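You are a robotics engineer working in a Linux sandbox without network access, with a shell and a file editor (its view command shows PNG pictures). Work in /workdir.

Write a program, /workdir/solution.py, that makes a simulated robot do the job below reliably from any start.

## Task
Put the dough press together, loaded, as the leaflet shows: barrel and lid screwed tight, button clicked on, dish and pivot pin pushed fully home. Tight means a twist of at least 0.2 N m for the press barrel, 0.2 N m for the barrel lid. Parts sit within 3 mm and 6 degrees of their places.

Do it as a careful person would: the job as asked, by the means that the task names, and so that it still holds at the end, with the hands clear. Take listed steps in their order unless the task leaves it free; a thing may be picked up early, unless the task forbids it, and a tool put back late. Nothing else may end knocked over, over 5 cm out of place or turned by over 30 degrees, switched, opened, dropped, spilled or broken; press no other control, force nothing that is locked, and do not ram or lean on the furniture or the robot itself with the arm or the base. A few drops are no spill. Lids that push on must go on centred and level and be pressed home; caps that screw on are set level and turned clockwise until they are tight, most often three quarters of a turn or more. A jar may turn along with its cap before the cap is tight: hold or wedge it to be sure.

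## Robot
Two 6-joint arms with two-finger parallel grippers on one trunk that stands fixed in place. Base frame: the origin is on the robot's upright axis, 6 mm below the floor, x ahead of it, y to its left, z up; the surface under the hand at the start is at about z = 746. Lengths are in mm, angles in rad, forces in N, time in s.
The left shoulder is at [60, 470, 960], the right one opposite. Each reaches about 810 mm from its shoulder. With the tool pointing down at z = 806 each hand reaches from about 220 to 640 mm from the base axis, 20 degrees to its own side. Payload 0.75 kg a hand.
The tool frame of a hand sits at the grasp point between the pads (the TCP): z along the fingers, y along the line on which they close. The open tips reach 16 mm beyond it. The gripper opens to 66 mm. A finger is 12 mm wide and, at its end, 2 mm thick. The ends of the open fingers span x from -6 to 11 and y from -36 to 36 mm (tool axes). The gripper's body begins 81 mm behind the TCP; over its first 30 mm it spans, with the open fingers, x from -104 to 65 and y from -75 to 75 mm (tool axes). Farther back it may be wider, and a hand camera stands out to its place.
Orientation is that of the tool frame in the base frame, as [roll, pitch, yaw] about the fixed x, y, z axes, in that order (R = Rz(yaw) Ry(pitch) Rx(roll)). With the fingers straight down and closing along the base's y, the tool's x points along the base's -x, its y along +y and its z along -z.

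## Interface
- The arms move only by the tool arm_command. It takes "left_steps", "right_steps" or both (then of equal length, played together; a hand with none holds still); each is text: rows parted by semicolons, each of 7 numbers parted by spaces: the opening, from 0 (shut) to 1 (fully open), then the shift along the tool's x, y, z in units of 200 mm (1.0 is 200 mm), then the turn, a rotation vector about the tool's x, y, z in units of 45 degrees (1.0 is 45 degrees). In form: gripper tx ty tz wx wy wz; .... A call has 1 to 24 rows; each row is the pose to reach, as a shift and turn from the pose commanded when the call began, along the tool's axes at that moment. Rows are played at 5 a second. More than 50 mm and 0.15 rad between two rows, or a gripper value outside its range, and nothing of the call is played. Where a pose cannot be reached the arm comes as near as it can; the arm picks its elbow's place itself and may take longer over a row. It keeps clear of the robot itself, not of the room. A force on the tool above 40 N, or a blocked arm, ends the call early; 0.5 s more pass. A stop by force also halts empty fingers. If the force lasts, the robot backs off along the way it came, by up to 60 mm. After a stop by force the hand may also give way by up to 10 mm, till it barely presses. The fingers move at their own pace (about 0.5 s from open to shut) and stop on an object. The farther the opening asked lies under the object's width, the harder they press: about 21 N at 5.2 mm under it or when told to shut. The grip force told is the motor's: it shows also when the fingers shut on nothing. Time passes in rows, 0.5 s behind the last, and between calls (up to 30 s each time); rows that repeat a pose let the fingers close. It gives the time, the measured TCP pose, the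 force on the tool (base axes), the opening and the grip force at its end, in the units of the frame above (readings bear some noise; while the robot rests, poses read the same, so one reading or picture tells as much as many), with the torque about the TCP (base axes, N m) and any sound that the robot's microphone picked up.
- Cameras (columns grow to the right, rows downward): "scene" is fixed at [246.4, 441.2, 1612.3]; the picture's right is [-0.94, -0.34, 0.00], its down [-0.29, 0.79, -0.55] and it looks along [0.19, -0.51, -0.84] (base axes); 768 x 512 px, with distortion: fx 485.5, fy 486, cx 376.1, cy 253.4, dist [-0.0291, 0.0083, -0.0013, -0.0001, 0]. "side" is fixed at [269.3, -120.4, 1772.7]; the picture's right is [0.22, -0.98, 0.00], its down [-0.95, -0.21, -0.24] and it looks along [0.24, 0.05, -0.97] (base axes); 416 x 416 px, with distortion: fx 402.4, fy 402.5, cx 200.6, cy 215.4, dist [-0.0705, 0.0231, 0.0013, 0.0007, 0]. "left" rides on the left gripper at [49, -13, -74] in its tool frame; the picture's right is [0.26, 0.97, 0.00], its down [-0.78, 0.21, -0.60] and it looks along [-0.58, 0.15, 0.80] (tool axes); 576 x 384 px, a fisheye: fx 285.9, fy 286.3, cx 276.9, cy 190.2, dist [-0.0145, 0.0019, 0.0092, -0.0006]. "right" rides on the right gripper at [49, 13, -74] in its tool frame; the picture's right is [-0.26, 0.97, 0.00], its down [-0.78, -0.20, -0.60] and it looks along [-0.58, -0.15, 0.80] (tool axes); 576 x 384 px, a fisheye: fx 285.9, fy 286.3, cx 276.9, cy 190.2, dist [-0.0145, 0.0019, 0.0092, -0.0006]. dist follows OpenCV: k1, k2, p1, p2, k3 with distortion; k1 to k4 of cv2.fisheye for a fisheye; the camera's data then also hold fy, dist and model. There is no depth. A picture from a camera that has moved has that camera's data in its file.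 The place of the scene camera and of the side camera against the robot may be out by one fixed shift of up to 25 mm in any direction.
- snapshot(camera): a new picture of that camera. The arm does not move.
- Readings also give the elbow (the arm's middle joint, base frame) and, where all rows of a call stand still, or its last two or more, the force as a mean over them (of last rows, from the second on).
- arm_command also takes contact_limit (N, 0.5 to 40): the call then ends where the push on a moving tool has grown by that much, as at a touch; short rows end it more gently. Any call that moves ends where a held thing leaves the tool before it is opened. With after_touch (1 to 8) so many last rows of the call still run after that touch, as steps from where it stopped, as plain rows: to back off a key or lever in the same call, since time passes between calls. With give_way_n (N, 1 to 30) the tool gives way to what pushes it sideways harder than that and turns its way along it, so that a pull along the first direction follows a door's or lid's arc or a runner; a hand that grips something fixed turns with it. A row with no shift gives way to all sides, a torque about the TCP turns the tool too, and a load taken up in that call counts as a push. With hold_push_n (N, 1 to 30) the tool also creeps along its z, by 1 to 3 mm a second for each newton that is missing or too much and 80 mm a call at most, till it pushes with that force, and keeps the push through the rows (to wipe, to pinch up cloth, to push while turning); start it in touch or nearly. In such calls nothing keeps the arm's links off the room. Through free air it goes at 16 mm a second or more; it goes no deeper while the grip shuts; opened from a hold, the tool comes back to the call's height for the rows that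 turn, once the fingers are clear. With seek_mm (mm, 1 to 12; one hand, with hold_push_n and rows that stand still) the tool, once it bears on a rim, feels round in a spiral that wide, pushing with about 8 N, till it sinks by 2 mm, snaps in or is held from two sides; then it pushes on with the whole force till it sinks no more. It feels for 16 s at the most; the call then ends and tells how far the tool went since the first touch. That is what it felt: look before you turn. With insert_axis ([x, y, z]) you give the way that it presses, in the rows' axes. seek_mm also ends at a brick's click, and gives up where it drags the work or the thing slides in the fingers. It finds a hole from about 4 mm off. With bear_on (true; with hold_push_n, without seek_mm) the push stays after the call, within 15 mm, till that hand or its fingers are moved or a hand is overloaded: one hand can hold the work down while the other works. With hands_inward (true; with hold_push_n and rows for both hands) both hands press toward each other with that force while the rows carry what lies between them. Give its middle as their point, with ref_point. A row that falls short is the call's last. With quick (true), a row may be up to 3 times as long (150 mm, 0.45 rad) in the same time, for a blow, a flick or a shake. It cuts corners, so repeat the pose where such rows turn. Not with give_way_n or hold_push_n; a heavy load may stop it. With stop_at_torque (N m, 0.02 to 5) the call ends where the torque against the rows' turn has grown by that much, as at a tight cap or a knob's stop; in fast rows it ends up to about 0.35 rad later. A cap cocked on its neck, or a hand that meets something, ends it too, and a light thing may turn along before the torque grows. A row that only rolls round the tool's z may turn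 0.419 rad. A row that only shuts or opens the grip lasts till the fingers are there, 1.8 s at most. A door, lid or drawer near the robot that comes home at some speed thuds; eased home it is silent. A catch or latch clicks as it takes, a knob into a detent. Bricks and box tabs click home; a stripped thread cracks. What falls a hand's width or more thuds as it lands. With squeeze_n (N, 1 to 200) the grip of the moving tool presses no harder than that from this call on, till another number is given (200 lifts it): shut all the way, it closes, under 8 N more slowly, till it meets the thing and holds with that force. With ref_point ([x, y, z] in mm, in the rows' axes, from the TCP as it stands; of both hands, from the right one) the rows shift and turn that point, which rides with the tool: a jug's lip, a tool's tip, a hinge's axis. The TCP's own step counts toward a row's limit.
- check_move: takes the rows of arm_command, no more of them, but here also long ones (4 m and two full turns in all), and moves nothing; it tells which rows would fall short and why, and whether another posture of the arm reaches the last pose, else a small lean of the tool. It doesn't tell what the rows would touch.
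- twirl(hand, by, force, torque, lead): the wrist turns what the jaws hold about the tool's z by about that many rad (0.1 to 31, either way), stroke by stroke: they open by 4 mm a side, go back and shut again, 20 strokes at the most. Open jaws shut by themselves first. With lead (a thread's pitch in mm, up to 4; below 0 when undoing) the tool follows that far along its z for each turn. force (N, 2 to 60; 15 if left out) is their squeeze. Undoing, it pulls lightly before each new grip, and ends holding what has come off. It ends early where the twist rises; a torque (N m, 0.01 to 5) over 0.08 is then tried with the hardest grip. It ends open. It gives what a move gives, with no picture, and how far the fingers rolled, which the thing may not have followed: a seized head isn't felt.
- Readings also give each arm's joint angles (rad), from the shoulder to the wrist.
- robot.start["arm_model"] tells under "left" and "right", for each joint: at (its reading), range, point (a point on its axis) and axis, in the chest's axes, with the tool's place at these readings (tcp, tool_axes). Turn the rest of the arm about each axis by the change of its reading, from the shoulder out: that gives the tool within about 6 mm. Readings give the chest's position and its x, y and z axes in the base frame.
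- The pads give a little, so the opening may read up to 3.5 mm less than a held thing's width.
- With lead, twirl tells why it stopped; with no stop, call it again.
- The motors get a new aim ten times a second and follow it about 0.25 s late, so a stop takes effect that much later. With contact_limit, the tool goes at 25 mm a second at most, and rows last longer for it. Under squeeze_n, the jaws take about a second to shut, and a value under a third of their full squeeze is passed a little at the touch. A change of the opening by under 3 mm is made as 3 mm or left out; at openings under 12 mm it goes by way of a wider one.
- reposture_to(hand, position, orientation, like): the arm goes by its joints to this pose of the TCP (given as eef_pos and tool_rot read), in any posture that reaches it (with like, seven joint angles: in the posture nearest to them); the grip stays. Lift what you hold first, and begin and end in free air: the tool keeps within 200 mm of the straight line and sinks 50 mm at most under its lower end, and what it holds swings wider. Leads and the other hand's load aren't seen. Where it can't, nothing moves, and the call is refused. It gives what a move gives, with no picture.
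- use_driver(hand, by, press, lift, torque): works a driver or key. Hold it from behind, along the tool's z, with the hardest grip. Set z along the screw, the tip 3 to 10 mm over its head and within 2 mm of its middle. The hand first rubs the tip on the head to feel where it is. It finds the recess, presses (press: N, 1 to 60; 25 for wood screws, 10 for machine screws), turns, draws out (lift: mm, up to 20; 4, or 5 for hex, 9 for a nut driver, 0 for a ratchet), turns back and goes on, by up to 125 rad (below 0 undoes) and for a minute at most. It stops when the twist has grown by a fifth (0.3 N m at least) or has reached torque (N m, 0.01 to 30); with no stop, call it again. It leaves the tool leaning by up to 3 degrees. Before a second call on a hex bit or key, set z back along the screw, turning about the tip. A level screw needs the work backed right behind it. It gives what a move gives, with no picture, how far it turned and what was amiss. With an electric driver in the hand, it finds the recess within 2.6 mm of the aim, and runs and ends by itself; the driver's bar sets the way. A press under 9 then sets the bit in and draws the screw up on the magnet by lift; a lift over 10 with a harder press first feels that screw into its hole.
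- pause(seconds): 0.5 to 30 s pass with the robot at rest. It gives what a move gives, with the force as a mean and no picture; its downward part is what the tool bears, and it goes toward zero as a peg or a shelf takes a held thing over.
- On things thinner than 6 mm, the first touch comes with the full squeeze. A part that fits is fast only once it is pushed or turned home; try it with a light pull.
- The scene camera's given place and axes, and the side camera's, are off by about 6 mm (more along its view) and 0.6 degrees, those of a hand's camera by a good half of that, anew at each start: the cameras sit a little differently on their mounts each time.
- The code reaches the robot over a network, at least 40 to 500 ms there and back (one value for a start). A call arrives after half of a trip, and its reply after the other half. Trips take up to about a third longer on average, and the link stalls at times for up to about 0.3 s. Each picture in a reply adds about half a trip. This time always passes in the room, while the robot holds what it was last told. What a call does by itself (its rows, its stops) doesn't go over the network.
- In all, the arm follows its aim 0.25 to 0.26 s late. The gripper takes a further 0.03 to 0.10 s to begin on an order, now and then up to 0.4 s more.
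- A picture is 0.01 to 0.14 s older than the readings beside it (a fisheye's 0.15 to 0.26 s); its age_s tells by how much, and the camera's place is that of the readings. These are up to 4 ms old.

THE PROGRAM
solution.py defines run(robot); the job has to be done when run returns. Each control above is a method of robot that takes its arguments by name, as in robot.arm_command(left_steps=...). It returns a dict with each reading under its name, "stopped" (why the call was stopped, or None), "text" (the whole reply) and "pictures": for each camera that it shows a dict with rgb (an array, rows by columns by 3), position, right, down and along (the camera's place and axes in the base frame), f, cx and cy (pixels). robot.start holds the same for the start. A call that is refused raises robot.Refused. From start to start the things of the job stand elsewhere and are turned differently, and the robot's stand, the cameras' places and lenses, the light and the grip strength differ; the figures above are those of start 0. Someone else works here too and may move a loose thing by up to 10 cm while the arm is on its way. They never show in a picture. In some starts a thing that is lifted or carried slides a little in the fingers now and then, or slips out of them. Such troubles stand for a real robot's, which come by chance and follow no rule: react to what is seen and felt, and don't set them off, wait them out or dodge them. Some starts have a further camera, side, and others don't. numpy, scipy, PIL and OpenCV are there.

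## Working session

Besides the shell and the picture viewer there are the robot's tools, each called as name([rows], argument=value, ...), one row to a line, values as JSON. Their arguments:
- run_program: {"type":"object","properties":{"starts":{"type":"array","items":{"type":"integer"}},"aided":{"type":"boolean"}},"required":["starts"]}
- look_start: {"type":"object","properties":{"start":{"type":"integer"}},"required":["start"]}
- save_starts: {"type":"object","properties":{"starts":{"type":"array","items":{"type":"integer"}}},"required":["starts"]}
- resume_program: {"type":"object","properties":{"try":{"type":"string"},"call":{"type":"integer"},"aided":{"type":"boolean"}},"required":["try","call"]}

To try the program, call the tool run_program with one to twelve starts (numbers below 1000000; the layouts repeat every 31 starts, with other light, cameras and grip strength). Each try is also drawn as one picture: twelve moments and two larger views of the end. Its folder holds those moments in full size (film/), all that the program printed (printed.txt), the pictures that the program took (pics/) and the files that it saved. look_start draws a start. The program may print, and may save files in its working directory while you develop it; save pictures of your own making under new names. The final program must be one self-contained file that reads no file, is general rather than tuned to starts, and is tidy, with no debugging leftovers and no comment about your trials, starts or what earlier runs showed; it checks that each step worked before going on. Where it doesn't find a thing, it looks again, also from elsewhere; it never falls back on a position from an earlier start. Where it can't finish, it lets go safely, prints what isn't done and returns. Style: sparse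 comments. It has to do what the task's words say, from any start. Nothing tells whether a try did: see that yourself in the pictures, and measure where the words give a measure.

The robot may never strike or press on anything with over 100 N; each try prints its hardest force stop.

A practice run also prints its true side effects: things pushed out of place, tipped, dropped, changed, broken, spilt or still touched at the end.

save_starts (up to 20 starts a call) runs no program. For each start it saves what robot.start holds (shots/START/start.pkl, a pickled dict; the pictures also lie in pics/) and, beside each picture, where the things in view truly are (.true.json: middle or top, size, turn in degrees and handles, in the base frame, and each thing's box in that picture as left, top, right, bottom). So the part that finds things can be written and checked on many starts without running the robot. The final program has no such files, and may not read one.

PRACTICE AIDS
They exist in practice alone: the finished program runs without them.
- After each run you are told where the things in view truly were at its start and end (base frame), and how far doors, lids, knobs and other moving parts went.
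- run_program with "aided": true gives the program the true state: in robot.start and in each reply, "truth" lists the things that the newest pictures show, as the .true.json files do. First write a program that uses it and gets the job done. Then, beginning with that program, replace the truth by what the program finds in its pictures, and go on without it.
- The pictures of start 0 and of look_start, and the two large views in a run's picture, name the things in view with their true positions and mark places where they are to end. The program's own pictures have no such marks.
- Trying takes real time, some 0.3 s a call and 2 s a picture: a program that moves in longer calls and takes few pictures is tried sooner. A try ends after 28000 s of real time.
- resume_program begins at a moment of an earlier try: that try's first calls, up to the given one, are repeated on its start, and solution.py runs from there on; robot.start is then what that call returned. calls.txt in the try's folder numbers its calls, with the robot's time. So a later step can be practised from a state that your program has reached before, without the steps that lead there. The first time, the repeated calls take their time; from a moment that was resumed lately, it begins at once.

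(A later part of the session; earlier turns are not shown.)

```bash
cd /workdir && ls -la src dev tools && wc -l src/*.py
```

```text
dev:
total 120
drwxr-xr-x  3 agent agent 4096 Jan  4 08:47 .
drwxr-xr-x 10 agent agent 4096 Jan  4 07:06 ..
drwxr-xr-x  2 agent agent 4096 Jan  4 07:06 __pycache__
-rw-r--r--  1 agent agent 9685 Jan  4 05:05 edge0.py
-rw-r--r--  1 agent agent 2211 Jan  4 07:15 fake.py
-rw-r--r--  1 agent agent 1710 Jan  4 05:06 fit_err.py
-rw-r--r--  1 agent agent 3456 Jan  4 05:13 fit_finger.py
-rw-r--r--  1 agent agent 4717 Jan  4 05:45 fit_parts.py
-rw-r--r--  1 agent agent 2049 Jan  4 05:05 fit_stand.py
-rw-r--r--  1 agent agent 1239 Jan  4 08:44 map_goal.py
-rw-r--r--  1 agent agent 2351 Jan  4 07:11 old_shapes.py
-rw-r--r--  1 agent agent 1181 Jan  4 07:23 plan_all.py
-rw-r--r--  1 agent agent 5922 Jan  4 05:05 stand0.pkl
-rw-r--r--  1 agent agent  825 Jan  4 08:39 sv.py
-rw-r--r--  1 agent agent 1434 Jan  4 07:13 t1.py
-rw-r--r--  1 agent agent 2929 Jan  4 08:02 t2.py
-rw-r--r--  1 agent agent 2111 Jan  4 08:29 t3.py
-rw-r--r--  1 agent agent 3564 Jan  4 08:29 t_asm.py
-rw-r--r--  1 agent agent  912 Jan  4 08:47 t_detect.py
-rw-r--r--  1 agent agent 1269 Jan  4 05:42 t_id.py
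-rw-r--r--  1 agent agent 3468 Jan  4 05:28 t_parts.py
-rw-r--r--  1 agent agent 1041 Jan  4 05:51 t_search.py
-rw-r--r--  1 agent agent 1391 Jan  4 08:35 t_survey.py
-rw-r--r--  1 agent agent  766 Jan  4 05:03 vis0.py
-rw-r--r--  1 agent agent 4968 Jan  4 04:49 x.py

src:
total 116
drwxr-xr-x  2 agent agent  4096 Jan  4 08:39 .
drwxr-xr-x 10 agent agent  4096 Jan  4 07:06 ..
-rw-r--r--  1 agent agent  2263 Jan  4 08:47 a_math.py
-rw-r--r--  1 agent agent  9460 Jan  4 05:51 b_solids.py
-rw-r--r--  1 agent agent  1956 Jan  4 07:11 c_hand.py
-rw-r--r--  1 agent agent 11647 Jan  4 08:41 d_track.py
-rw-r--r--  1 agent agent  9783 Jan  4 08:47 e_arm.py
-rw-r--r--  1 agent agent  2719 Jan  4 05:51 f_calibration.py
-rw-r--r--  1 agent agent  5726 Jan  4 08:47 g_parts.py
-rw-r--r--  1 agent agent  5028 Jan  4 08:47 h_bench.py
-rw-r--r--  1 agent agent  5056 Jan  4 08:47 i_sight.py
-rw-r--r--  1 agent agent  8859 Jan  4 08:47 ia_survey.py
-rw-r--r--  1 agent agent  6540 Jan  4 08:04 j_handling.py
-rw-r--r--  1 agent agent  7935 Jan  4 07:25 k_stand.py
-rw-r--r--  1 agent agent  3651 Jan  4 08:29 l_steps.py
-rw-r--r--  1 agent agent  2894 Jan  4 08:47 y_debug.py

tools:
total 36
drwxr-xr-x  2 agent agent 4096 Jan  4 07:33 .
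drwxr-xr-x 10 agent agent 4096 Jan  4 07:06 ..
-rw-r--r--  1 agent agent 3815 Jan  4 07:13 L.py
-rw-r--r--  1 agent agent  633 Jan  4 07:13 build.py
-rw-r--r--  1 agent agent  396 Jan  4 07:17 ed.py
-rw-r--r--  1 agent agent 1732 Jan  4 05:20 fit_finger.py
-rw-r--r--  1 agent agent 1063 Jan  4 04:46 lay.py
-rw-r--r--  1 agent agent  778 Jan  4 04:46 mont.py
-rw-r--r--  1 agent agent 1538 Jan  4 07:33 show.py
  104 src/a_math.py
  215 src/b_solids.py
   39 src/c_hand.py
  222 src/d_track.py
  178 src/e_arm.py
   55 src/f_calibration.py
   79 src/g_parts.py
   99 src/h_bench.py
   98 src/i_sight.py
  152 src/ia_survey.py
  140 src/j_handling.py
  145 src/k_stand.py
   77 src/l_steps.py
   75 src/y_debug.py
 1678 total
```

```bash
cd /workdir && cat src/a_*.py src/b_*.py src/c_*.py
```

```text
"""Assemble the dough press: dish, die, barrel, dough, plunger, lid, button, lever, pin.

Lengths are in mm. Poses are 4 x 4 matrices in the base frame. The stand serves as the
calibration target for the arms, and every part is measured in the hand before it is fitted.
"""
import copy
import functools
import itertools

import cv2
import numpy as np
from numpy.linalg import inv, norm
from scipy.signal import fftconvolve
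from scipy.spatial import ConvexHull
from scipy.spatial.transform import Rotation

rad, deg = np.radians, np.degrees
UP = np.array([0., 0., 1.])
TWIST_UNITS = np.array([1, 1, 1, .01, .01, .01])


class Trouble(Exception):
    """A step did not work out."""


class Blocked(Trouble):
    """There is no free way."""


class Stopped(Trouble):
    """The robot ended a move early."""


def shift(x=0., y=0., z=0.):
    T = np.eye(4)
    T[:3, 3] = x, y, z
    return T


def turn(axis, angle):
    T = np.eye(4)
    i, j = (axis + 1) % 3, (axis + 2) % 3
    T[i, i] = T[j, j] = np.cos(angle)
    T[j, i] = np.sin(angle)
    T[i, j] = -T[j, i]
    return T


def rx(angle):
    return turn(0, angle)


def ry(angle):
    return turn(1, angle)


def rz(angle):
    return turn(2, angle)


def frame(R, p):
    T = np.eye(4)
    T[:3, :3] = R[:3, :3]
    T[:3, 3] = p
    return T


def twist(v):
    """The pose for a shift v[:3] and a rotation vector v[3:]."""
    return frame(cv2.Rodrigues(np.array(v[3:6], float))[0], v[:3])


def untwist(T):
    return np.r_[T[:3, 3], Rotation.from_matrix(T[:3, :3]).as_rotvec()]


def place(T, points):
    return np.asarray(points, float) @ T[:3, :3].T + T[:3, 3]


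def unit(v):
    return v / (norm(v, axis=-1, keepdims=True) + 1e-12)


def wrap(angle, period=2 * np.pi):
    return (angle + period / 2) % period - period / 2


def heading(T, axis=0):
    return np.arctan2(T[1, axis], T[0, axis])


def between(A, B, t):
    spin = untwist(B @ inv(A))[3:]
    return frame(twist(np.r_[0, 0, 0, spin * t]) @ A, A[:3, 3] * (1 - t) + B[:3, 3] * t)


def lean(a, b):
    return np.arccos(np.clip(unit(a) @ unit(b), -1, 1))


def swing(a, b):
    """The shortest rotation that takes direction a to direction b."""
    return twist(np.r_[0, 0, 0, unit(np.cross(a, b + np.array([1e-7, 0, 0]))) * lean(a, b)])
# ---------------------------------------------------------------- solids
# edges(eye, step) gives points on visible edges, with tangents and outward directions.
# hit(eye, rays, shrink) gives the ray parameter of the first hit; gap(points) a distance.

class Box:
    def __init__(self, tint, x, y, z, bevel=0., trim=0.):
        self.tint, self.bevel, self.trim = tint, bevel, trim
        self.ends = np.array([sorted(x), sorted(y), sorted(z)], float).T

    def edges(self, eye, step):
        out = []
        for a, i, j in itertools.product(range(3), (0, 1), (0, 1)):
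            u, v = (a + 1) % 3, (a + 2) % 3
            away, along = np.zeros(3), np.eye(3)[a]
            away[u], away[v] = 2 * i - 1, 2 * j - 1
            corner = self.ends[0] + along * self.trim
            corner[u], corner[v] = self.ends[i, u], self.ends[j, v]
            facing = ((eye - corner) * away > 0).sum()
            length = self.ends[1, a] - self.ends[0, a] - 2 * self.trim
            if facing == 0 or length <= 0:
                continue
            if self.bevel:
                graze = unit(np.cross(along, eye - corner))
                graze = unit(away) if facing == 2 else graze * np.sign(graze @ away)
                corner = corner + self.bevel * (graze - away)
            n = max(1, int(length / step))
            points = corner + np.outer((np.arange(n) + .5) / n * length, along)
            out.append((points, np.tile(along, (n, 1)), np.tile(away, (n, 1))))
        return out

    def hit(self, eye, rays, shrink):
        a, b = (self.ends[0] + shrink - eye) / rays, (self.ends[1] - shrink - eye) / rays
        near, far = np.minimum(a, b).max(1), np.maximum(a, b).min(1)
        return np.where((near < far) & (near > 0), near, np.inf)

    def gap(self, points):
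        d = np.maximum(self.ends[0] - points, points - self.ends[1])
        return norm(np.maximum(d, 0), axis=-1) + np.minimum(d.max(-1), 0)


class Tube:
    def __init__(self, tint, radius, z, bore=0., bevel=0.):
        self.tint, self.radius, self.z, self.bore, self.bevel = tint, radius, z, bore, bevel

    def edges(self, eye, step):
        out = []
        for radius, side in ((self.radius, 1), (self.bore, -1))[:1 + (self.bore > 0)]:
            n = max(12, int(2 * np.pi * radius / step))
            a = np.arange(n) * 2 * np.pi / n
            radial, along = np.c_[np.cos(a), np.sin(a), 0 * a], np.c_[-np.sin(a), np.cos(a), 0 * a]
            for z, up in zip(self.z, (-1, 1)):
                points, away = radial * radius + UP * z, radial * side + UP * up
                wall, face = ((eye - points) * radial).sum(1) * side > 0, (eye[2] - z) * up > 0
                if self.bevel and side > 0:
                    graze = unit(np.cross(along, eye - points))
                    graze *= np.sign((graze * away).sum(1))[:, None]
                    points = points + self.bevel * (np.where((wall & face)[:, None], unit(away), graze) - away)
                out.append((points[wall | face], along[wall | face], away[wall | face]))
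        reach, n = norm(eye[:2]), int((self.z[1] - self.z[0] - 2 * self.bevel) / step)
        if reach > 1.05 * self.radius and n > 0:
            heights = np.linspace(self.z[0] + self.bevel, self.z[1] - self.bevel, 2 * n + 1)[1::2]
            for side in (-1, 1):
                a = np.arctan2(eye[1], eye[0]) + side * np.arccos(self.radius / reach)
                radial = np.tile([np.cos(a), np.sin(a), 0], (n, 1))
                out.append((radial * self.radius + np.outer(heights, UP), np.tile(UP, (n, 1)), radial))
        return out

    def hit(self, eye, rays, shrink):
        square = rays[:, 0] ** 2 + rays[:, 1] ** 2 + 1e-12
        middle = -(rays[:, :2] @ eye[:2]) / square

        def span(radius):
            half = np.sqrt(np.maximum(middle ** 2 - (eye[:2] @ eye[:2] - radius ** 2) / square, 0))
            return middle - half, middle + half

        a, b = (self.z[0] + shrink - eye[2]) / rays[:, 2], (self.z[1] - shrink - eye[2]) / rays[:, 2]
        near, far = span(self.radius - shrink)
        near, far = np.maximum(np.minimum(a, b), near), np.minimum(np.maximum(a, b), far)
        if self.bore:
            a, b = span(self.bore + shrink)
            near = np.where((near > a) & (near < b), b, near)
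        return np.where((near < far) & (near > 0), near, np.inf)

    def gap(self, points):
        a = np.hypot(points[..., 0], points[..., 1]) - self.radius
        b = np.maximum(self.z[0] - points[..., 2], points[..., 2] - self.z[1])
        return np.hypot(np.maximum(a, 0), np.maximum(b, 0)) + np.minimum(np.maximum(a, b), 0)


class Ball:
    def __init__(self, tint, radius, middle):
        self.tint, self.radius, self.middle = tint, radius, np.array(middle, float)

    def edges(self, eye, step):
        view, ratio = unit(eye - self.middle), self.radius / norm(eye - self.middle)
        first, n = unit(np.cross(view, [.1, .9, .2])), max(12, int(2 * np.pi * self.radius / step))
        a = np.arange(n) * 2 * np.pi / n
        radial = np.outer(np.cos(a), first) + np.outer(np.sin(a), np.cross(view, first))
        away = radial * np.sqrt(1 - ratio ** 2) + view * ratio
        return [(self.middle + away * self.radius, np.cross(view, radial), away)]

    def hit(self, eye, rays, shrink):
        eye, square = eye - self.middle, (rays ** 2).sum(1)
        middle = -(rays @ eye) / square
        half = middle ** 2 - (eye @ eye - (self.radius - shrink) ** 2) / square
        return np.where((half > 0) & (middle > 0), middle - np.sqrt(np.maximum(half, 0)), np.inf)

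    def gap(self, points):
        return norm(points - self.middle, axis=-1) - self.radius


class Holes:
    """Round dark marks on the plane z = 0."""
    tint = 'hole'

    def __init__(self, radius, middles=((0, 0, 0),)):
        self.radius, self.middles = radius, np.array(middles, float)

    def edges(self, eye, step):
        if unit(eye)[2] < .2:
            return []
        n = max(4, int(12 * self.radius / step))
        a = np.tile(np.arange(n) * 2 * np.pi / n, len(self.middles))
        radial, along = np.c_[np.cos(a), np.sin(a), 0 * a], np.c_[-np.sin(a), np.cos(a), 0 * a]
        return [(np.repeat(self.middles, n, 0) + radial * self.radius, along, radial)]

    def hit(self, eye, rays, shrink):
        return np.full(len(rays), np.inf)

    def gap(self, points):
        return np.full(points.shape[:-1], np.inf)


class Hull:
    """A convex solid that only hides or obstructs."""
    tint = 'none'

    def __init__(self, corners):
        self.planes = np.unique(ConvexHull(corners).equations.round(4), axis=0)

    def edges(self, eye, step):
        return []

    def hit(self, eye, rays, shrink):
        slope = rays @ self.planes[:, :3].T
        t = -(self.planes[:, :3] @ eye + self.planes[:, 3] + shrink) / slope
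        near, far = np.where(slope < 0, t, 0).max(1), np.where(slope > 0, t, np.inf).min(1)
        return np.where(near < far, near, np.inf)

    def gap(self, points):
        return (points @ self.planes[:, :3].T + self.planes[:, 3]).max(-1)


class Wire:
    """A lone straight edge."""

    def __init__(self, tint, start, end, away):
        self.tint, self.start, self.end, self.away = tint, np.array(start, float), np.array(end, float), away

    def edges(self, eye, step):
        n = max(4, int(norm(self.end - self.start) / step))
        points = np.linspace(self.start, self.end, n)
        return [(points, np.tile(unit(self.end - self.start), (n, 1)), np.tile(self.away, (n, 1)))]

    hit, gap = Holes.hit, Holes.gap


class Rim:
    """A level, rounded rectangular edge; side 1 has its face inside, side -1 outside."""

    def __init__(self, tint, half, corner, z, side=1, up=1):
        self.tint, self.side, self.up, self.inner, self.corner, self.z = tint, side, up, np.array(half) - corner, corner, z

    def edges(self, eye, step):
        out = []
        for quarter in range(4):
            (a, b), R = self.inner[::1 - 2 * (quarter % 2)], rz(quarter * np.pi / 2)[:3, :3].T
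            n, m = int(2 * b / step) + 1, int(1.6 * self.corner / step) + 1
            angle = np.r_[np.zeros(n), (np.arange(m) + .5) / m * np.pi / 2]
            radial = np.c_[np.cos(angle), np.sin(angle), 0 * angle]
            middle = np.c_[0 * angle + a, np.r_[np.linspace(-b, b, n), np.full(m, b)], 0 * angle + self.z]
            out.append(((middle + radial * self.corner) @ R, np.cross(UP, radial) @ R, (radial * self.side + UP * self.up) @ R))
        return out

    hit, gap = Holes.hit, Holes.gap


class Placed:
    def __init__(self, solid, at):
        self.solid, self.tint, self.at, self.back = solid, solid.tint, at, inv(at)

    def edges(self, eye, step):
        R = self.at[:3, :3].T
        return [(place(self.at, points), along @ R, away @ R)
                for points, along, away in self.solid.edges(place(self.back, eye), step)]

    def hit(self, eye, rays, shrink):
        return self.solid.hit(place(self.back, eye), rays @ self.at[:3, :3], shrink)

    def gap(self, points):
        return self.solid.gap(place(self.back, points))


def placed(shape, at):
    return [Placed(solid, at) for solid in shape]


def circle(count, radius, z=0.):
    a = np.arange(count) * 2 * np.pi / count
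    return np.c_[radius * np.cos(a), radius * np.sin(a), 0 * a + z]


def hits(shape, eye, rays, shrink=0.):
    with np.errstate(all='ignore'):
        return np.array([solid.hit(eye, rays, shrink) for solid in shape])
# ---------------------------------------------------------------- the hand

# Cross-sections of a finger in the tool frame: z, x from, x to, y from, y to (y beyond its pad).
FINGER = np.array([(16, -1.1, 8.3, 0, 2.5), (-25, -15.7, 17, 3.8, 19.7), (-54, -27, 27, 7, 28), (-81, -27, 27, 7, 30)])
FINGER_EDGES = [((-1.8, .06, 14), (-23.9, 6.1, -48), (-1, 0, 0)), ((.8, -.13, 16), (6.4, -.13, 16), (0, 0, 1)),
                ((7.51, 4.67, -28), (10.04, 6.13, -41.5), (-1, 0, 0)), ((11.6, 6.47, -44.3), (17.9, 7.4, -51.1), (-1, 0, 0)),
                ((4, 7.52, -55.44), (16, 7.52, -55.44), (0, 0, 1)), ((9.17, 3.74, 13), (16.92, 19.66, -25), (1, 1, 0))]
PALM = [((-25, 30), (-75, 75), (-105, -81)), ((-110, -25), (-25, 25), (-145, -81)),
        ((30, 65), (-28, 28), (-100, -70)), ((-33, 33), (-30, 30), (-220, -105))]
OPEN = 66.
PAD = shift(3.6, 0, 11)


def finger_sections(opening, side, heights):
    x0, x1, y0, y1 = (np.interp(-np.array(heights), -FINGER[:, 0], FINGER[:, i]) for i in range(1, 5))
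    return np.concatenate([np.c_[x, side * (y + opening / 2), heights] for x in (x0, (x0 + x1) / 2, x1) for y in (y0, y1)])


def finger_edges(opening):
    return [Wire('dark', *((np.array(ends) + [0, opening / 2, 0]) * [1, side, 1]), np.array(away) * [1, side, 1])
            for *ends, away in FINGER_EDGES for side in (-1, 1)]


def finger_solids(opening):
    return [Hull(finger_sections(opening, side, (16, -25, -54, -68))) for side in (-1, 1)]


def box_points(ends, pitch=20):
    grid = np.array(list(itertools.product(*(np.linspace(a, b, 2 + int((b - a) / pitch)) for a, b in ends))))
    return grid[((grid == grid.min(0)) | (grid == grid.max(0))).any(1)]


PALM_POINTS = np.concatenate([box_points(ends) for ends in PALM])


@functools.lru_cache(64)
def finger_points(opening, tips=True):
    heights = (16, 8, 0) * tips + (-10, -22, -36, -52, -66)
    return np.concatenate([finger_sections(opening, side, heights) for side in (-1, 1)])
```

```bash
cd /workdir && cat src/d_*.py src/e_*.py src/f_*.py
```

```text
# ---------------------------------------------------------------- fitting shapes to pictures

def tint_of(name, colours):
    """How much the colours look like the tint; about 1 for a clear case."""
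    r, g, b = colours[..., 0], colours[..., 1], colours[..., 2]
    total = r + g + b + 24
    red = 4 * (r - g - .7 * abs(g - b)) / total
    if name == 'red':
        return red
    if name == 'steel':
        return -red
    if name == 'gold':
        return 4 * (g - b) / total - .3 * np.maximum(red, 0) - 4 * np.maximum(g - r, 0) / total
    if name == 'wood':
        return 4 * (r - b) / total
    if name == 'green':
        return (6 * g - 4 * r - 2 * b) / total
    if name == 'white':
        return 1.5 * np.log(total) - 2 * abs(r - b) / total
    if name == 'black':
        return -np.log(total) - 3 * abs(r - b) / total
    if name == 'dotted':
        (a, b), (_, c) = (np.gradient(slope) for slope in np.gradient(np.log(total)))
        return .5 * np.log(cv2.GaussianBlur(np.maximum(a + c - 1.5 * np.hypot(a - c, 2 * b), 0), (0, 0), 2) + .002)
    return -np.log(total)


class Picture:
    def __init__(self, data):
        self.data, self.size = data, np.array(data['rgb'].shape[1::-1])
        self.image = cv2.GaussianBlur(data['rgb'].astype(np.float32), (0, 0), .6)
        u, _, v = np.linalg.svd(np.c_[data['right'], data['down'], data['along']])
        self.pose = frame(u @ v, data['position'])
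        self.focal, self.tints = data['f'], {}

    def project(self, points):
        """Pixels of points given in the camera's frame."""
        x, y, z, k = points[..., 0], points[..., 1], points[..., 2], self.data.get('dist', [0] * 5)
        if self.data.get('model') == 'fisheye':
            r = np.hypot(x, y) + 1e-9
            angle = np.minimum(np.arctan2(r, z), 1.6)
            s = angle ** 2
            scale = angle * (1 + s * (k[0] + s * (k[1] + s * (k[2] + s * k[3])))) / r
            a, b = x * scale, y * scale
        else:
            x, y = x / np.maximum(z, 1), y / np.maximum(z, 1)
            s = np.minimum(x * x + y * y, 2)
            scale = 1 + s * (k[0] + s * (k[1] + s * k[4]))
            a = x * scale + 2 * k[2] * x * y + k[3] * (s + 2 * x * x)
            b = y * scale + 2 * k[3] * x * y + k[2] * (s + 2 * y * y)
        return np.stack([self.focal * a + self.data['cx'], self.data.get('fy', self.focal) * b + self.data['cy']], -1)

    def inside(self, pixels, margin=4):
        within = ((pixels > margin) & (pixels < self.size - 1 - margin)).all(-1)
        if self.data.get('model') == 'fisheye':
            within &= norm(pixels - [self.data['cx'], self.data['cy']], axis=-1) < 1.03 * self.focal - margin
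        return within

    def colours(self, pixels):
        pixels = pixels.astype(np.float32)
        return cv2.remap(self.image, pixels[..., 0], pixels[..., 1], cv2.INTER_CUBIC, borderMode=cv2.BORDER_REPLICATE)

    def tint(self, name):
        if name not in self.tints:
            self.tints[name] = tint_of(name, self.image)
        return self.tints[name]

    def agreement(self, pixels, normals, kinds, reach):
        """For many outlines at once: how well the picture changes across each, judged reach pixels to either side."""
        total, worth = np.zeros(len(pixels)), 0
        for kind in set(kinds):
            rows, tint = kinds == kind, self.tint(kind)
            aside = normals[rows] * (min(reach, 1.8) if kind == 'hole' else reach)
            inner, outer = (cv2.remap(tint, (pixels[:, rows] + side * aside).astype(np.float32), None, cv2.INTER_LINEAR,
                                      borderMode=cv2.BORDER_REPLICATE) for side in (-1, 1))
            change, weight = inner - outer, {'crease': .25, 'grey': .6}.get(kind, 1)
            change = abs(change) if weight < 1 else change
            total += weight * (np.maximum(change, -.1) / (abs(change) + .25) * self.inside(pixels[:, rows])).sum(1)
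            worth += weight * rows.sum()
        return total / worth


def hidden(points, blockers, margin=-.8):
    """Which points lie behind a blocker; all in the camera's frame."""
    covered, reach = np.zeros(len(points), bool), norm(points, axis=1)
    for shape, pose in blockers:
        covered |= hits(shape, inv(pose)[:3, 3], points @ pose[:3, :3], margin).min(0) < 1 - 3 / reach
    return covered


class Outline:
    """The visible edge points of a shape at a pose in the camera's frame."""

    def __init__(self, picture, shape, pose, blockers=(), step=None):
        eye = inv(pose)[:3, 3]
        step = step or np.clip(norm(eye) / 60, 1.5, 3.1)
        found = [(*edge, np.full(len(edge[0]), i)) for i, solid in enumerate(shape) for edge in solid.edges(eye, step)]
        points, along, away, owner = (np.concatenate(column) for column in zip(*found))
        rays = points - eye
        reach = norm(rays, axis=1)
        outward = unit(np.cross(rays, along))
        outward *= np.where((outward * away).sum(1) < 0, -1, 1)[:, None]
        tints = np.array([solid.tint for solid in shape] + ['none'])
        aside = outward * reach[:, None] * .004
        outer, inner = hits(shape, eye, rays + aside), hits(shape, eye, rays - aside)
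        beyond = tints[np.where(np.isfinite(outer.min(0)), outer.argmin(0), -1)]
        alike = beyond == tints[owner]
        seam = alike & (outer.argmin(0) != inner.argmin(0))
        seam &= np.maximum(abs(outer.min(0) - 1), abs(inner.min(0) - 1)) * reach < 4
        pixels = picture.project(place(pose, points))
        tangent = picture.project(place(pose, points + along)) - pixels
        normal = unit(tangent[:, ::-1] * [1, -1])
        normal *= np.sign(((picture.project(place(pose, points + outward)) - pixels) * normal).sum(1))[:, None]
        keep = ~seam & (hits(shape, eye, rays, .35).min(0) > 1 - 1.2 / reach)
        keep &= norm(tangent, axis=1) > .12 * picture.focal / reach
        whole = keep.sum()
        keep &= picture.inside(pixels) & ~hidden(place(pose, points), blockers)
        self.share, self.keep = keep.sum() / max(whole, 1), keep
        self.points, self.pixels, self.normal = points[keep], pixels[keep], normal[keep]
        self.kind, self.owner = np.where(alike, 'crease', tints[owner])[keep], owner[keep]

    def evidence(self, picture, reach):
        """Offsets along each normal, with the contrast and the edge's plausibility there."""
        offsets = np.arange(-reach - 2, reach + 2.1, .5)
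        line = self.pixels[:, None] + self.normal[:, None] * offsets[None, :, None]
        tangent = (self.normal[:, ::-1] * [1, -1])[:, None] * np.where(self.kind == 'hole', .4, 1)[:, None, None]
        profile = sum(picture.colours(line + tangent * k) for k in (-1, 0, 1)) / 3
        contrast = norm(profile[:, 5:-3] - profile[:, 3:-5], axis=2)
        weight = contrast / (contrast + 8)
        for kind in set(self.kind):
            rows = self.kind == kind
            if kind in ('crease', 'grey'):
                weight[rows] *= .5
            else:
                tint = tint_of(kind, profile[rows])
                weight[rows] *= np.clip((tint[:, :-8] - tint[:, 8:]) / .4, 0, 1)
        return offsets[4:-4], contrast, weight

    def candidates(self, picture, reach):
        offsets, contrast, weight = self.evidence(picture, reach)
        a, b, c = contrast[:, :-2], contrast[:, 1:-1], contrast[:, 2:]
        where = offsets[1:-1] + .25 * (a - c) / np.minimum(a - 2 * b + c, -1e-6)
        weight = np.where((b > a) & (b >= c) & (b > 2.5), weight[:, 1:-1], 0)
        best = np.argsort(-weight, axis=1)[:, :3]
        return np.take_along_axis(where, best, 1), np.take_along_axis(weight, best, 1)


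FINE = ((6, 2.5), (4, 1.2), (3, .8))


class Guess:
    """A shape's likely pose in the camera's frame, with its spread (mm, degrees) about a basis fixed in the shape."""

    def __init__(self, shape, pose, spread, basis=np.eye(4), blockers=()):
        self.shape, self.pose, self.basis, self.blockers = shape, pose, basis, blockers
        self.spread = np.array(spread, float) * [1, 1, 1, 1.75, 1.75, 1.75]

    def moved(self, pose, amount):
        return pose @ self.basis @ twist(amount * TWIST_UNITS) @ inv(self.basis)


class Fit:
    """Moves a shape till its edges lie on the picture's.

    info weighs a twist of the result; score is the share of edge points that found their edge.
    """

    def __init__(self, picture, guess, start=None, stages=FINE):
        prior = np.diag(1 / guess.spread ** 2)
        self.pose, self.info = guess.pose if start is None else start, prior * 0
        self.score = self.merit = self.count = 0
        for reach, width in stages:
            self.outline = line = Outline(picture, guess.shape, self.pose, guess.blockers)
            if len(line.points) < 12:
                return
            where, weight = line.candidates(picture, reach)
            rows = np.arange(len(where))

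            def offset(T):
                return ((picture.project(place(T, line.points)) - line.pixels) * line.normal).sum(1)

            slope = np.array([offset(guess.moved(self.pose, d * .01)) * 100 for d in np.eye(6)]).T
            for _ in range(5):
                miss = where - offset(self.pose)[:, None]
                trust = weight / (1 + (miss / width) ** 2) ** 2
                self.miss, self.trust = miss[rows, trust.argmax(1)], trust.max(1)
                self.info = slope.T @ (slope * self.trust[:, None]) / width ** 2
                drift = untwist(inv(guess.pose @ guess.basis) @ self.pose @ guess.basis) / TWIST_UNITS
                pull = slope.T @ (self.trust * self.miss) / width ** 2 - prior @ drift
                self.pose = guess.moved(self.pose, np.linalg.solve(self.info + prior, pull))
        good = (abs(self.miss) < 1.2) & (self.trust > .08)
        worth = np.where(line.kind == 'crease', .3, 1)
        self.count, self.score = good.sum(), good @ worth / worth.sum()
        self.merit = (worth * np.sqrt(self.trust)).sum() / (worth.sum() + 10)


def search(picture, guess, tries=1500):
    """Draws poses from the guess, narrows in on those whose outline suits the picture, and fits the best."""
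    random, leaders, width, best = np.random.default_rng(0), np.zeros((1, 6)), 1.2 * guess.spread, guess.pose
    for stage in range(5):
        line = Outline(picture, guess.shape, best, guess.blockers)
        if len(line.points) < 12:
            break
        some = random.permutation(len(line.points))[:160]
        amounts = leaders[random.integers(len(leaders), size=tries)] + random.normal(size=(tries, 6)) * width
        amounts[:len(leaders)] = leaders
        turns = Rotation.from_rotvec(amounts[:, 3:] / 100).as_matrix()
        points = place(inv(guess.basis), line.points[some]) @ turns.transpose(0, 2, 1) + amounts[:, None, :3]
        pixels = picture.project(place(guess.pose @ guess.basis, points).astype(np.float32))
        scale = picture.focal / norm(best[:3, 3]) * norm(np.r_[width[:3], width[3:] / 100 * points.std((0, 1)).max()])
        scores = picture.agreement(pixels, line.normal[some], line.kind[some], np.clip(scale / 5, 1.3, 9))
        scores -= .002 * ((amounts / guess.spread) ** 2).sum(1)
        order = np.argsort(-scores)
        leaders, ranked = amounts[order[:25]], pixels[order[:25]]
        best, width, tries = guess.moved(guess.pose, leaders[0]), width * .45, 700
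        if scale < 2.5:
            break
    starts = [best]
    if stage:
        apart = np.flatnonzero(norm(ranked - ranked[0], axis=2).mean(1) > 2.5)
        starts += [guess.moved(guess.pose, leaders[i]) for i in apart[:1]]
    return max((Fit(picture, guess, start) for start in starts), key=lambda fit: fit.merit)
# ---------------------------------------------------------------- one arm

LOWEST = np.array([-3, -1.75, .36, -3, -1.78, -3])
HIGHEST = np.array([3, 1.19, 3, 3, 2.14, 3])
FLANGE = shift(199.7) @ ry(np.pi / 2)
# Rough masses along the arm: the link that carries each, its place there, its weight in N.
WEIGHTS = ((1, (30, 0, 150), 8), (2, (150, 0, 0), 9), (3, (0, 0, 0), 3), (5, (75, 0, 8), 8))
DEAD_BAND = np.array([2.1, 6.8, 5.8, 2.7, 2.9, 2.7])
SAG, SLACK = np.array([0, -2.53, 0, -13, -7, 0]), np.array([0, -1.8, -5.9, 0, 0, 0])


def aimed(point, azimuth, tilt, roll=0.):
    """A tool pose that points down, then leans by tilt to point along the azimuth."""
    return frame(rz(azimuth) @ ry(np.pi - tilt) @ rz(roll), point)


class Arm:
    """Joint vectors are in the motors' terms; poses are true ones, as far as calibrated."""

    def __init__(self, robot, side):
        self.robot, self.side, self.sign = robot, side, 1 if side == 'right' else -1
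        self.shoulder = np.array([60, -470. * self.sign, 960])
        self.errors = np.zeros(16)
        self.opening, self.held, self.hold = OPEN, None, None
        self.take(robot.start)
        self.order = self.aim = self.q
        self.sense, self.bias, self.free, self.adrift = np.zeros(6), np.zeros((2, 6)), True, True
        picture = Picture(robot.start['pictures'][side])
        self.mount = inv(self.links(self.q)[-1]) @ picture.pose

    def links(self, q):
        chain = [frame(rz(q[0]), self.shoulder)]
        for step in (ry(q[1]), frame(ry(q[2] - np.pi / 2), (59.55, 0, 300)), frame(rx(q[3]), (300, 0, 0)),
                     ry(q[4]), rx(q[5]), FLANGE):
            chain.append(chain[-1] @ step)
        return chain

    def loads(self, q):
        """Gravity's torque on each joint in N m."""
        chain = np.array(self.links(q))
        axes = chain[range(6), :3, (2, 1, 1, 0, 1, 0)]
        torque = np.zeros(6)
        for link, spot, weight in WEIGHTS:
            arm = place(chain[link], spot) - chain[:link + 1, :3, 3]
            torque[:link + 1] += weight / 1000 * (arm[:, 0] * axes[:link + 1, 1] - arm[:, 1] * axes[:link + 1, 0])
        return torque

    def bend(self, q, errors):
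        return .01 * (errors[:6] + np.r_[0, errors[6:10], 0] * self.loads(q))

    def tool(self, q=None, errors=None):
        q, errors = self.q if q is None else q, self.errors if errors is None else errors
        return self.links(q + self.bend(q, errors))[-1] @ twist(errors[10:] * TWIST_UNITS)

    def camera(self, q=None):
        return self.tool(q) @ self.mount

    def inverse(self, pose, near=None):
        """Joint angles for a pose of the ideal arm, elbow up; None beyond its reach."""
        wrist = pose[:3, 3] - 199.7 * pose[:3, 2] - self.shoulder
        upper, offset = np.hypot(59.55, 300), np.arctan2(59.55, 300)
        cosine = (wrist @ wrist - upper ** 2 - 300 ** 2) / (600 * upper)
        if abs(cosine) > 1:
            return None
        elbow, waist = np.arccos(cosine), np.arctan2(wrist[1], wrist[0])
        pitch = np.arctan2(norm(wrist[:2]), wrist[2]) - np.arctan2(300 * np.sin(elbow), upper + 300 * cosine) - offset
        M = (rz(waist) @ ry(pitch + elbow + offset - np.pi / 2)).T @ pose @ ry(-np.pi / 2)
        both = [np.array([waist, pitch, elbow + offset, np.arctan2(s * M[1, 0], -s * M[2, 0]),
                          s * np.arccos(np.clip(M[0, 0], -1, 1)), np.arctan2(s * M[0, 1], s * M[0, 2])]) for s in (1, -1)]
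        return both[0] if near is None else min(both, key=lambda q: abs(q - near).sum())

    def solve(self, pose):
        """Joint angles that bring the true tool to the pose; None where that cannot be."""
        q = self.inverse(pose @ inv(twist(self.errors[10:] * TWIST_UNITS)))
        if q is None:
            return None
        q = q - self.bend(q - .01 * self.errors[:6], self.errors)
        return q if ((q > LOWEST) & (q < HIGHEST)).all() and q[4] > .2 else None

    def bearing(self, point):
        return np.arctan2(point[1] - self.shoulder[1], point[0] - self.shoulder[0])

    def take(self, reply):
        def reading(name):
            return np.array(reply[f'{self.side}_{name}'], float)

        q = np.delete(reading('joint angles'), 2) * [self.sign, 1, 1, self.sign, 1, self.sign]
        finer = self.inverse(frame(Rotation.from_euler('xyz', reading('tool_rot')).as_matrix(), reading('eef_pos')), q)
        self.q = finer if finer is not None and abs(finer - q).max() < .003 else q
        self.width, self.force, self.moment = float(reading('gripper_width')), reading('contact_force'), reading('moment')
        self.text = reply['text']
        self.reply = reply  #D

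    def restart(self, q):
        """Goes to the joint angles by an absolute order, on which the relative rows then build."""
        pose = self.links(q)[-1]
        like = np.insert(q * [self.sign, 1, 1, self.sign, 1, self.sign], 2, 0)
        self.take(self.robot.reposture_to(hand=self.side, position=pose[:3, 3].tolist(), like=like.tolist(),
                                          orientation=Rotation.from_matrix(pose[:3, :3]).as_euler('xyz').tolist()))
        self.order, self.aim, self.sense, self.free, self.adrift = q, self.q, np.zeros(6), True, False

    def send(self, orders, **options):
        """Plays joint orders as rows, adding rows in between where they lie too far apart."""
        rows, last = [], self.order
        for order in orders:
            for count in itertools.count(1):
                poses = [self.links(q)[-1] for q in np.linspace(last, order, count + 1)]
                steps = np.array([untwist(inv(a) @ b) for a, b in zip(poses, poses[1:])])
                if norm(steps[:, :3], axis=1).max() < 47 and norm(steps[:, 3:], axis=1).max() < .145:
                    break
            rows += zip(np.linspace(last, order, count + 1)[1:], poses[1:])
            last = order
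        for first in range(0, len(rows), 24):
            part, origin = rows[first:first + 24], inv(self.links(self.order)[-1])
            table = [np.r_[self.opening / OPEN, untwist(origin @ pose) / np.repeat([200, np.pi / 4], 3)] for _, pose in part]
            text = ';'.join(' '.join(f'{value:.6f}' for value in row) for row in table)
            before = self.q  #D
            reply = self.robot.arm_command(**{self.side + '_steps': text}, **options)
            self.take(reply)
            self.order = part[-1][0]
            LOG.append(('move', self.side, before, np.array([o for o, _ in part]), self.q, {k: v for k, v in reply.items() if k != 'pictures'}))  #D
            if reply['stopped'] or 'out of reach' in reply['text']:
                note('STOP', sound(reply))  #D
                for arm in (self, self.partner):
                    arm.take(reply)
                    arm.order, arm.aim, arm.free, arm.adrift = arm.q, arm.q, True, True
                raise Stopped(f'the {self.side} arm stopped: {reply["stopped"] or "out of reach"}')

    def lag(self, q, sense):
        """How far each joint stays behind its order, for the sense in which it last moved."""
        loads = self.loads(q)
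        band = DEAD_BAND + [0, 1.41 * abs(loads[1]), 0, 0, 0, 0]
        return (band * sense + SAG * loads + SLACK) / 1000 + (self.bias[0] * (1 - sense) + self.bias[1] * (1 + sense)) / 2

    def follow(self, path, learn=0., **options):
        """Runs through joint vectors, leading each joint by its lag; in free air it learns from what is left."""
        orders, last = [], self.q if self.free else self.aim
        for q in path:
            moves = abs(q - last) > np.array([.6, 2, 1.5, 1.5, 1.5, 2]) / 1000
            self.sense = np.where(moves, np.sign(q - last), self.sense)
            last = np.where(moves, q, last)
            orders.append(q + self.lag(q, self.sense))
        self.aim, self.free = path[-1], learn > 0
        self.send(orders + orders[-1:], **options)
        share = np.array([self.sense <= 0, self.sense >= 0]) * .7 + .3
        self.bias = np.clip(self.bias + learn * share * np.clip(self.aim - self.q, -.01, .01), -.02, .02)

    def line(self, start, end, pace):
        """Joint vectors along a straight line, pace mm apart; None where it leaves the reach."""
        length = max(norm(end[:3, 3] - start[:3, 3]), 100 * norm(untwist(inv(start) @ end)[3:]))
        path = [self.solve(between(start, end, t)) for t in np.linspace(0, 1, 2 + int(length / pace))[1:]]
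        return None if any(q is None for q in path) or abs(np.diff([self.aim] + path, axis=0)).max() > 1 else path

    def glide(self, pose, pace=8, learn=0.):
        """Goes straight to the pose, and tells by how much the tool misses it."""
        path = self.line(self.tool(self.q if self.free else self.aim), pose, pace)
        if path is None:
            raise Trouble(f'a pose is beyond the {self.side} arm')
        self.follow(path, learn)
        miss = self.tool()[:3, 3] - pose[:3, 3]
        note('glide', self.side, pose[:3, 3], 'miss', miss, deg(untwist(self.tool() @ inv(pose))[3:]), 'F', self.force, self.moment, 'w', self.width, sound(self.reply))  #D
        return miss

    def settle(self, pose, pace=4):
        """Glides to a pose in free air, and corrects what is left."""
        for _ in range(3):
            if norm(self.glide(pose, pace, .6)) < 1.8:
                break

    def grip(self, opening, squeeze=200):
        self.opening = opening
        self.send([self.order] * (3 if opening else 5 if squeeze > 30 else 12), squeeze_n=squeeze)
        note('grip', self.side, opening, self.width, self.reply[self.side + '_finger_force'], sound(self.reply))  #D

    def relax(self):
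        """Takes back whatever the arm pushes or pulls with."""
        self.aim, self.free = self.q, True
        self.send([self.q + self.lag(self.q, self.sense * .6)])
# ---------------------------------------------------------------- calibration

def find_mount(arm, picture):
    """Places the hand camera against the fingers, whose edges show in its picture."""
    guess = Guess(finger_edges(arm.width), inv(arm.mount), (3, 3, 3, 1, 1, 1))
    fit = Fit(picture, guess, stages=((45, 30), (30, 15), (22, 11), (12, 5)) + FINE)
    if fit.score > .6:
        arm.mount = inv(fit.pose)
    return fit.score > .6


class Calibration:
    """A Kalman filter over both arms' errors and the stand's x, y, z and heading."""

    def __init__(self, arms, stand):
        one_arm = np.r_[2, 2, 2, 5, 5, 5, .1, .2, 1.5, 1.5, 1.5, 1, 1.5, .4, .4, .4]
        self.arms, self.state = arms, np.r_[np.zeros(32), stand[:3, 3], 100 * heading(stand)]
        self.covariance = np.diag(np.r_[one_arm, one_arm, 25, 25, 15, 10] ** 2)

    def stand(self, state=None):
        x, y, z, yaw = (self.state if state is None else state)[32:]
        return shift(x, y, z) @ rz(yaw / 100)

    def disturb(self, spread, turn, motion=np.eye(4)):
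        moved = motion @ self.stand()
        self.state[[32, 33, 35]] = moved[0, 3], moved[1, 3], 100 * heading(moved)
        self.covariance[[32, 33, 35], [32, 33, 35]] += spread ** 2, spread ** 2, (100 * turn) ** 2

    def update(self, arm, fit):
        """Takes in the stand's pose as the arm's camera sees it now, unless that is far too unlikely."""
        own = np.arange(16) + 16 * self.arms.index(arm)
        used, seen = np.r_[own, 32:36], inv(fit.pose)
        eye = shift(*seen[:3, 3])

        def miss(state):
            return untwist(seen @ inv(arm.tool(errors=state[own]) @ arm.mount) @ self.stand(state)) / TWIST_UNITS

        carry = np.array([untwist(eye @ twist(d * TWIST_UNITS * .01) @ inv(eye)) * 100 / TWIST_UNITS for d in np.eye(6)]).T
        noise = 6 * inv(fit.info + np.eye(6) * 1e-4) + carry @ np.diag([.6, .6, .6, .15, .15, .15]) ** 2 @ carry.T
        state = self.state
        for _ in range(3):
            here, slope = miss(state), np.zeros((6, 36))
            for i in used:
                slope[:, i] = (miss(state + np.eye(36)[i] * .01) - here) * 100
            weight = inv(slope @ self.covariance @ slope.T + noise)
            surprise = slope @ (state - self.state) - here
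            gain = self.covariance @ slope.T @ weight
            state = self.state + gain @ surprise
        self.surprise = surprise @ weight @ surprise  #D
        if surprise @ weight @ surprise > 150:
            return False
        self.state, self.covariance = state, (np.eye(36) - gain @ slope) @ self.covariance
        for i, each in enumerate(self.arms):
            each.errors = state[16 * i:16 * i + 16]
        return True
```

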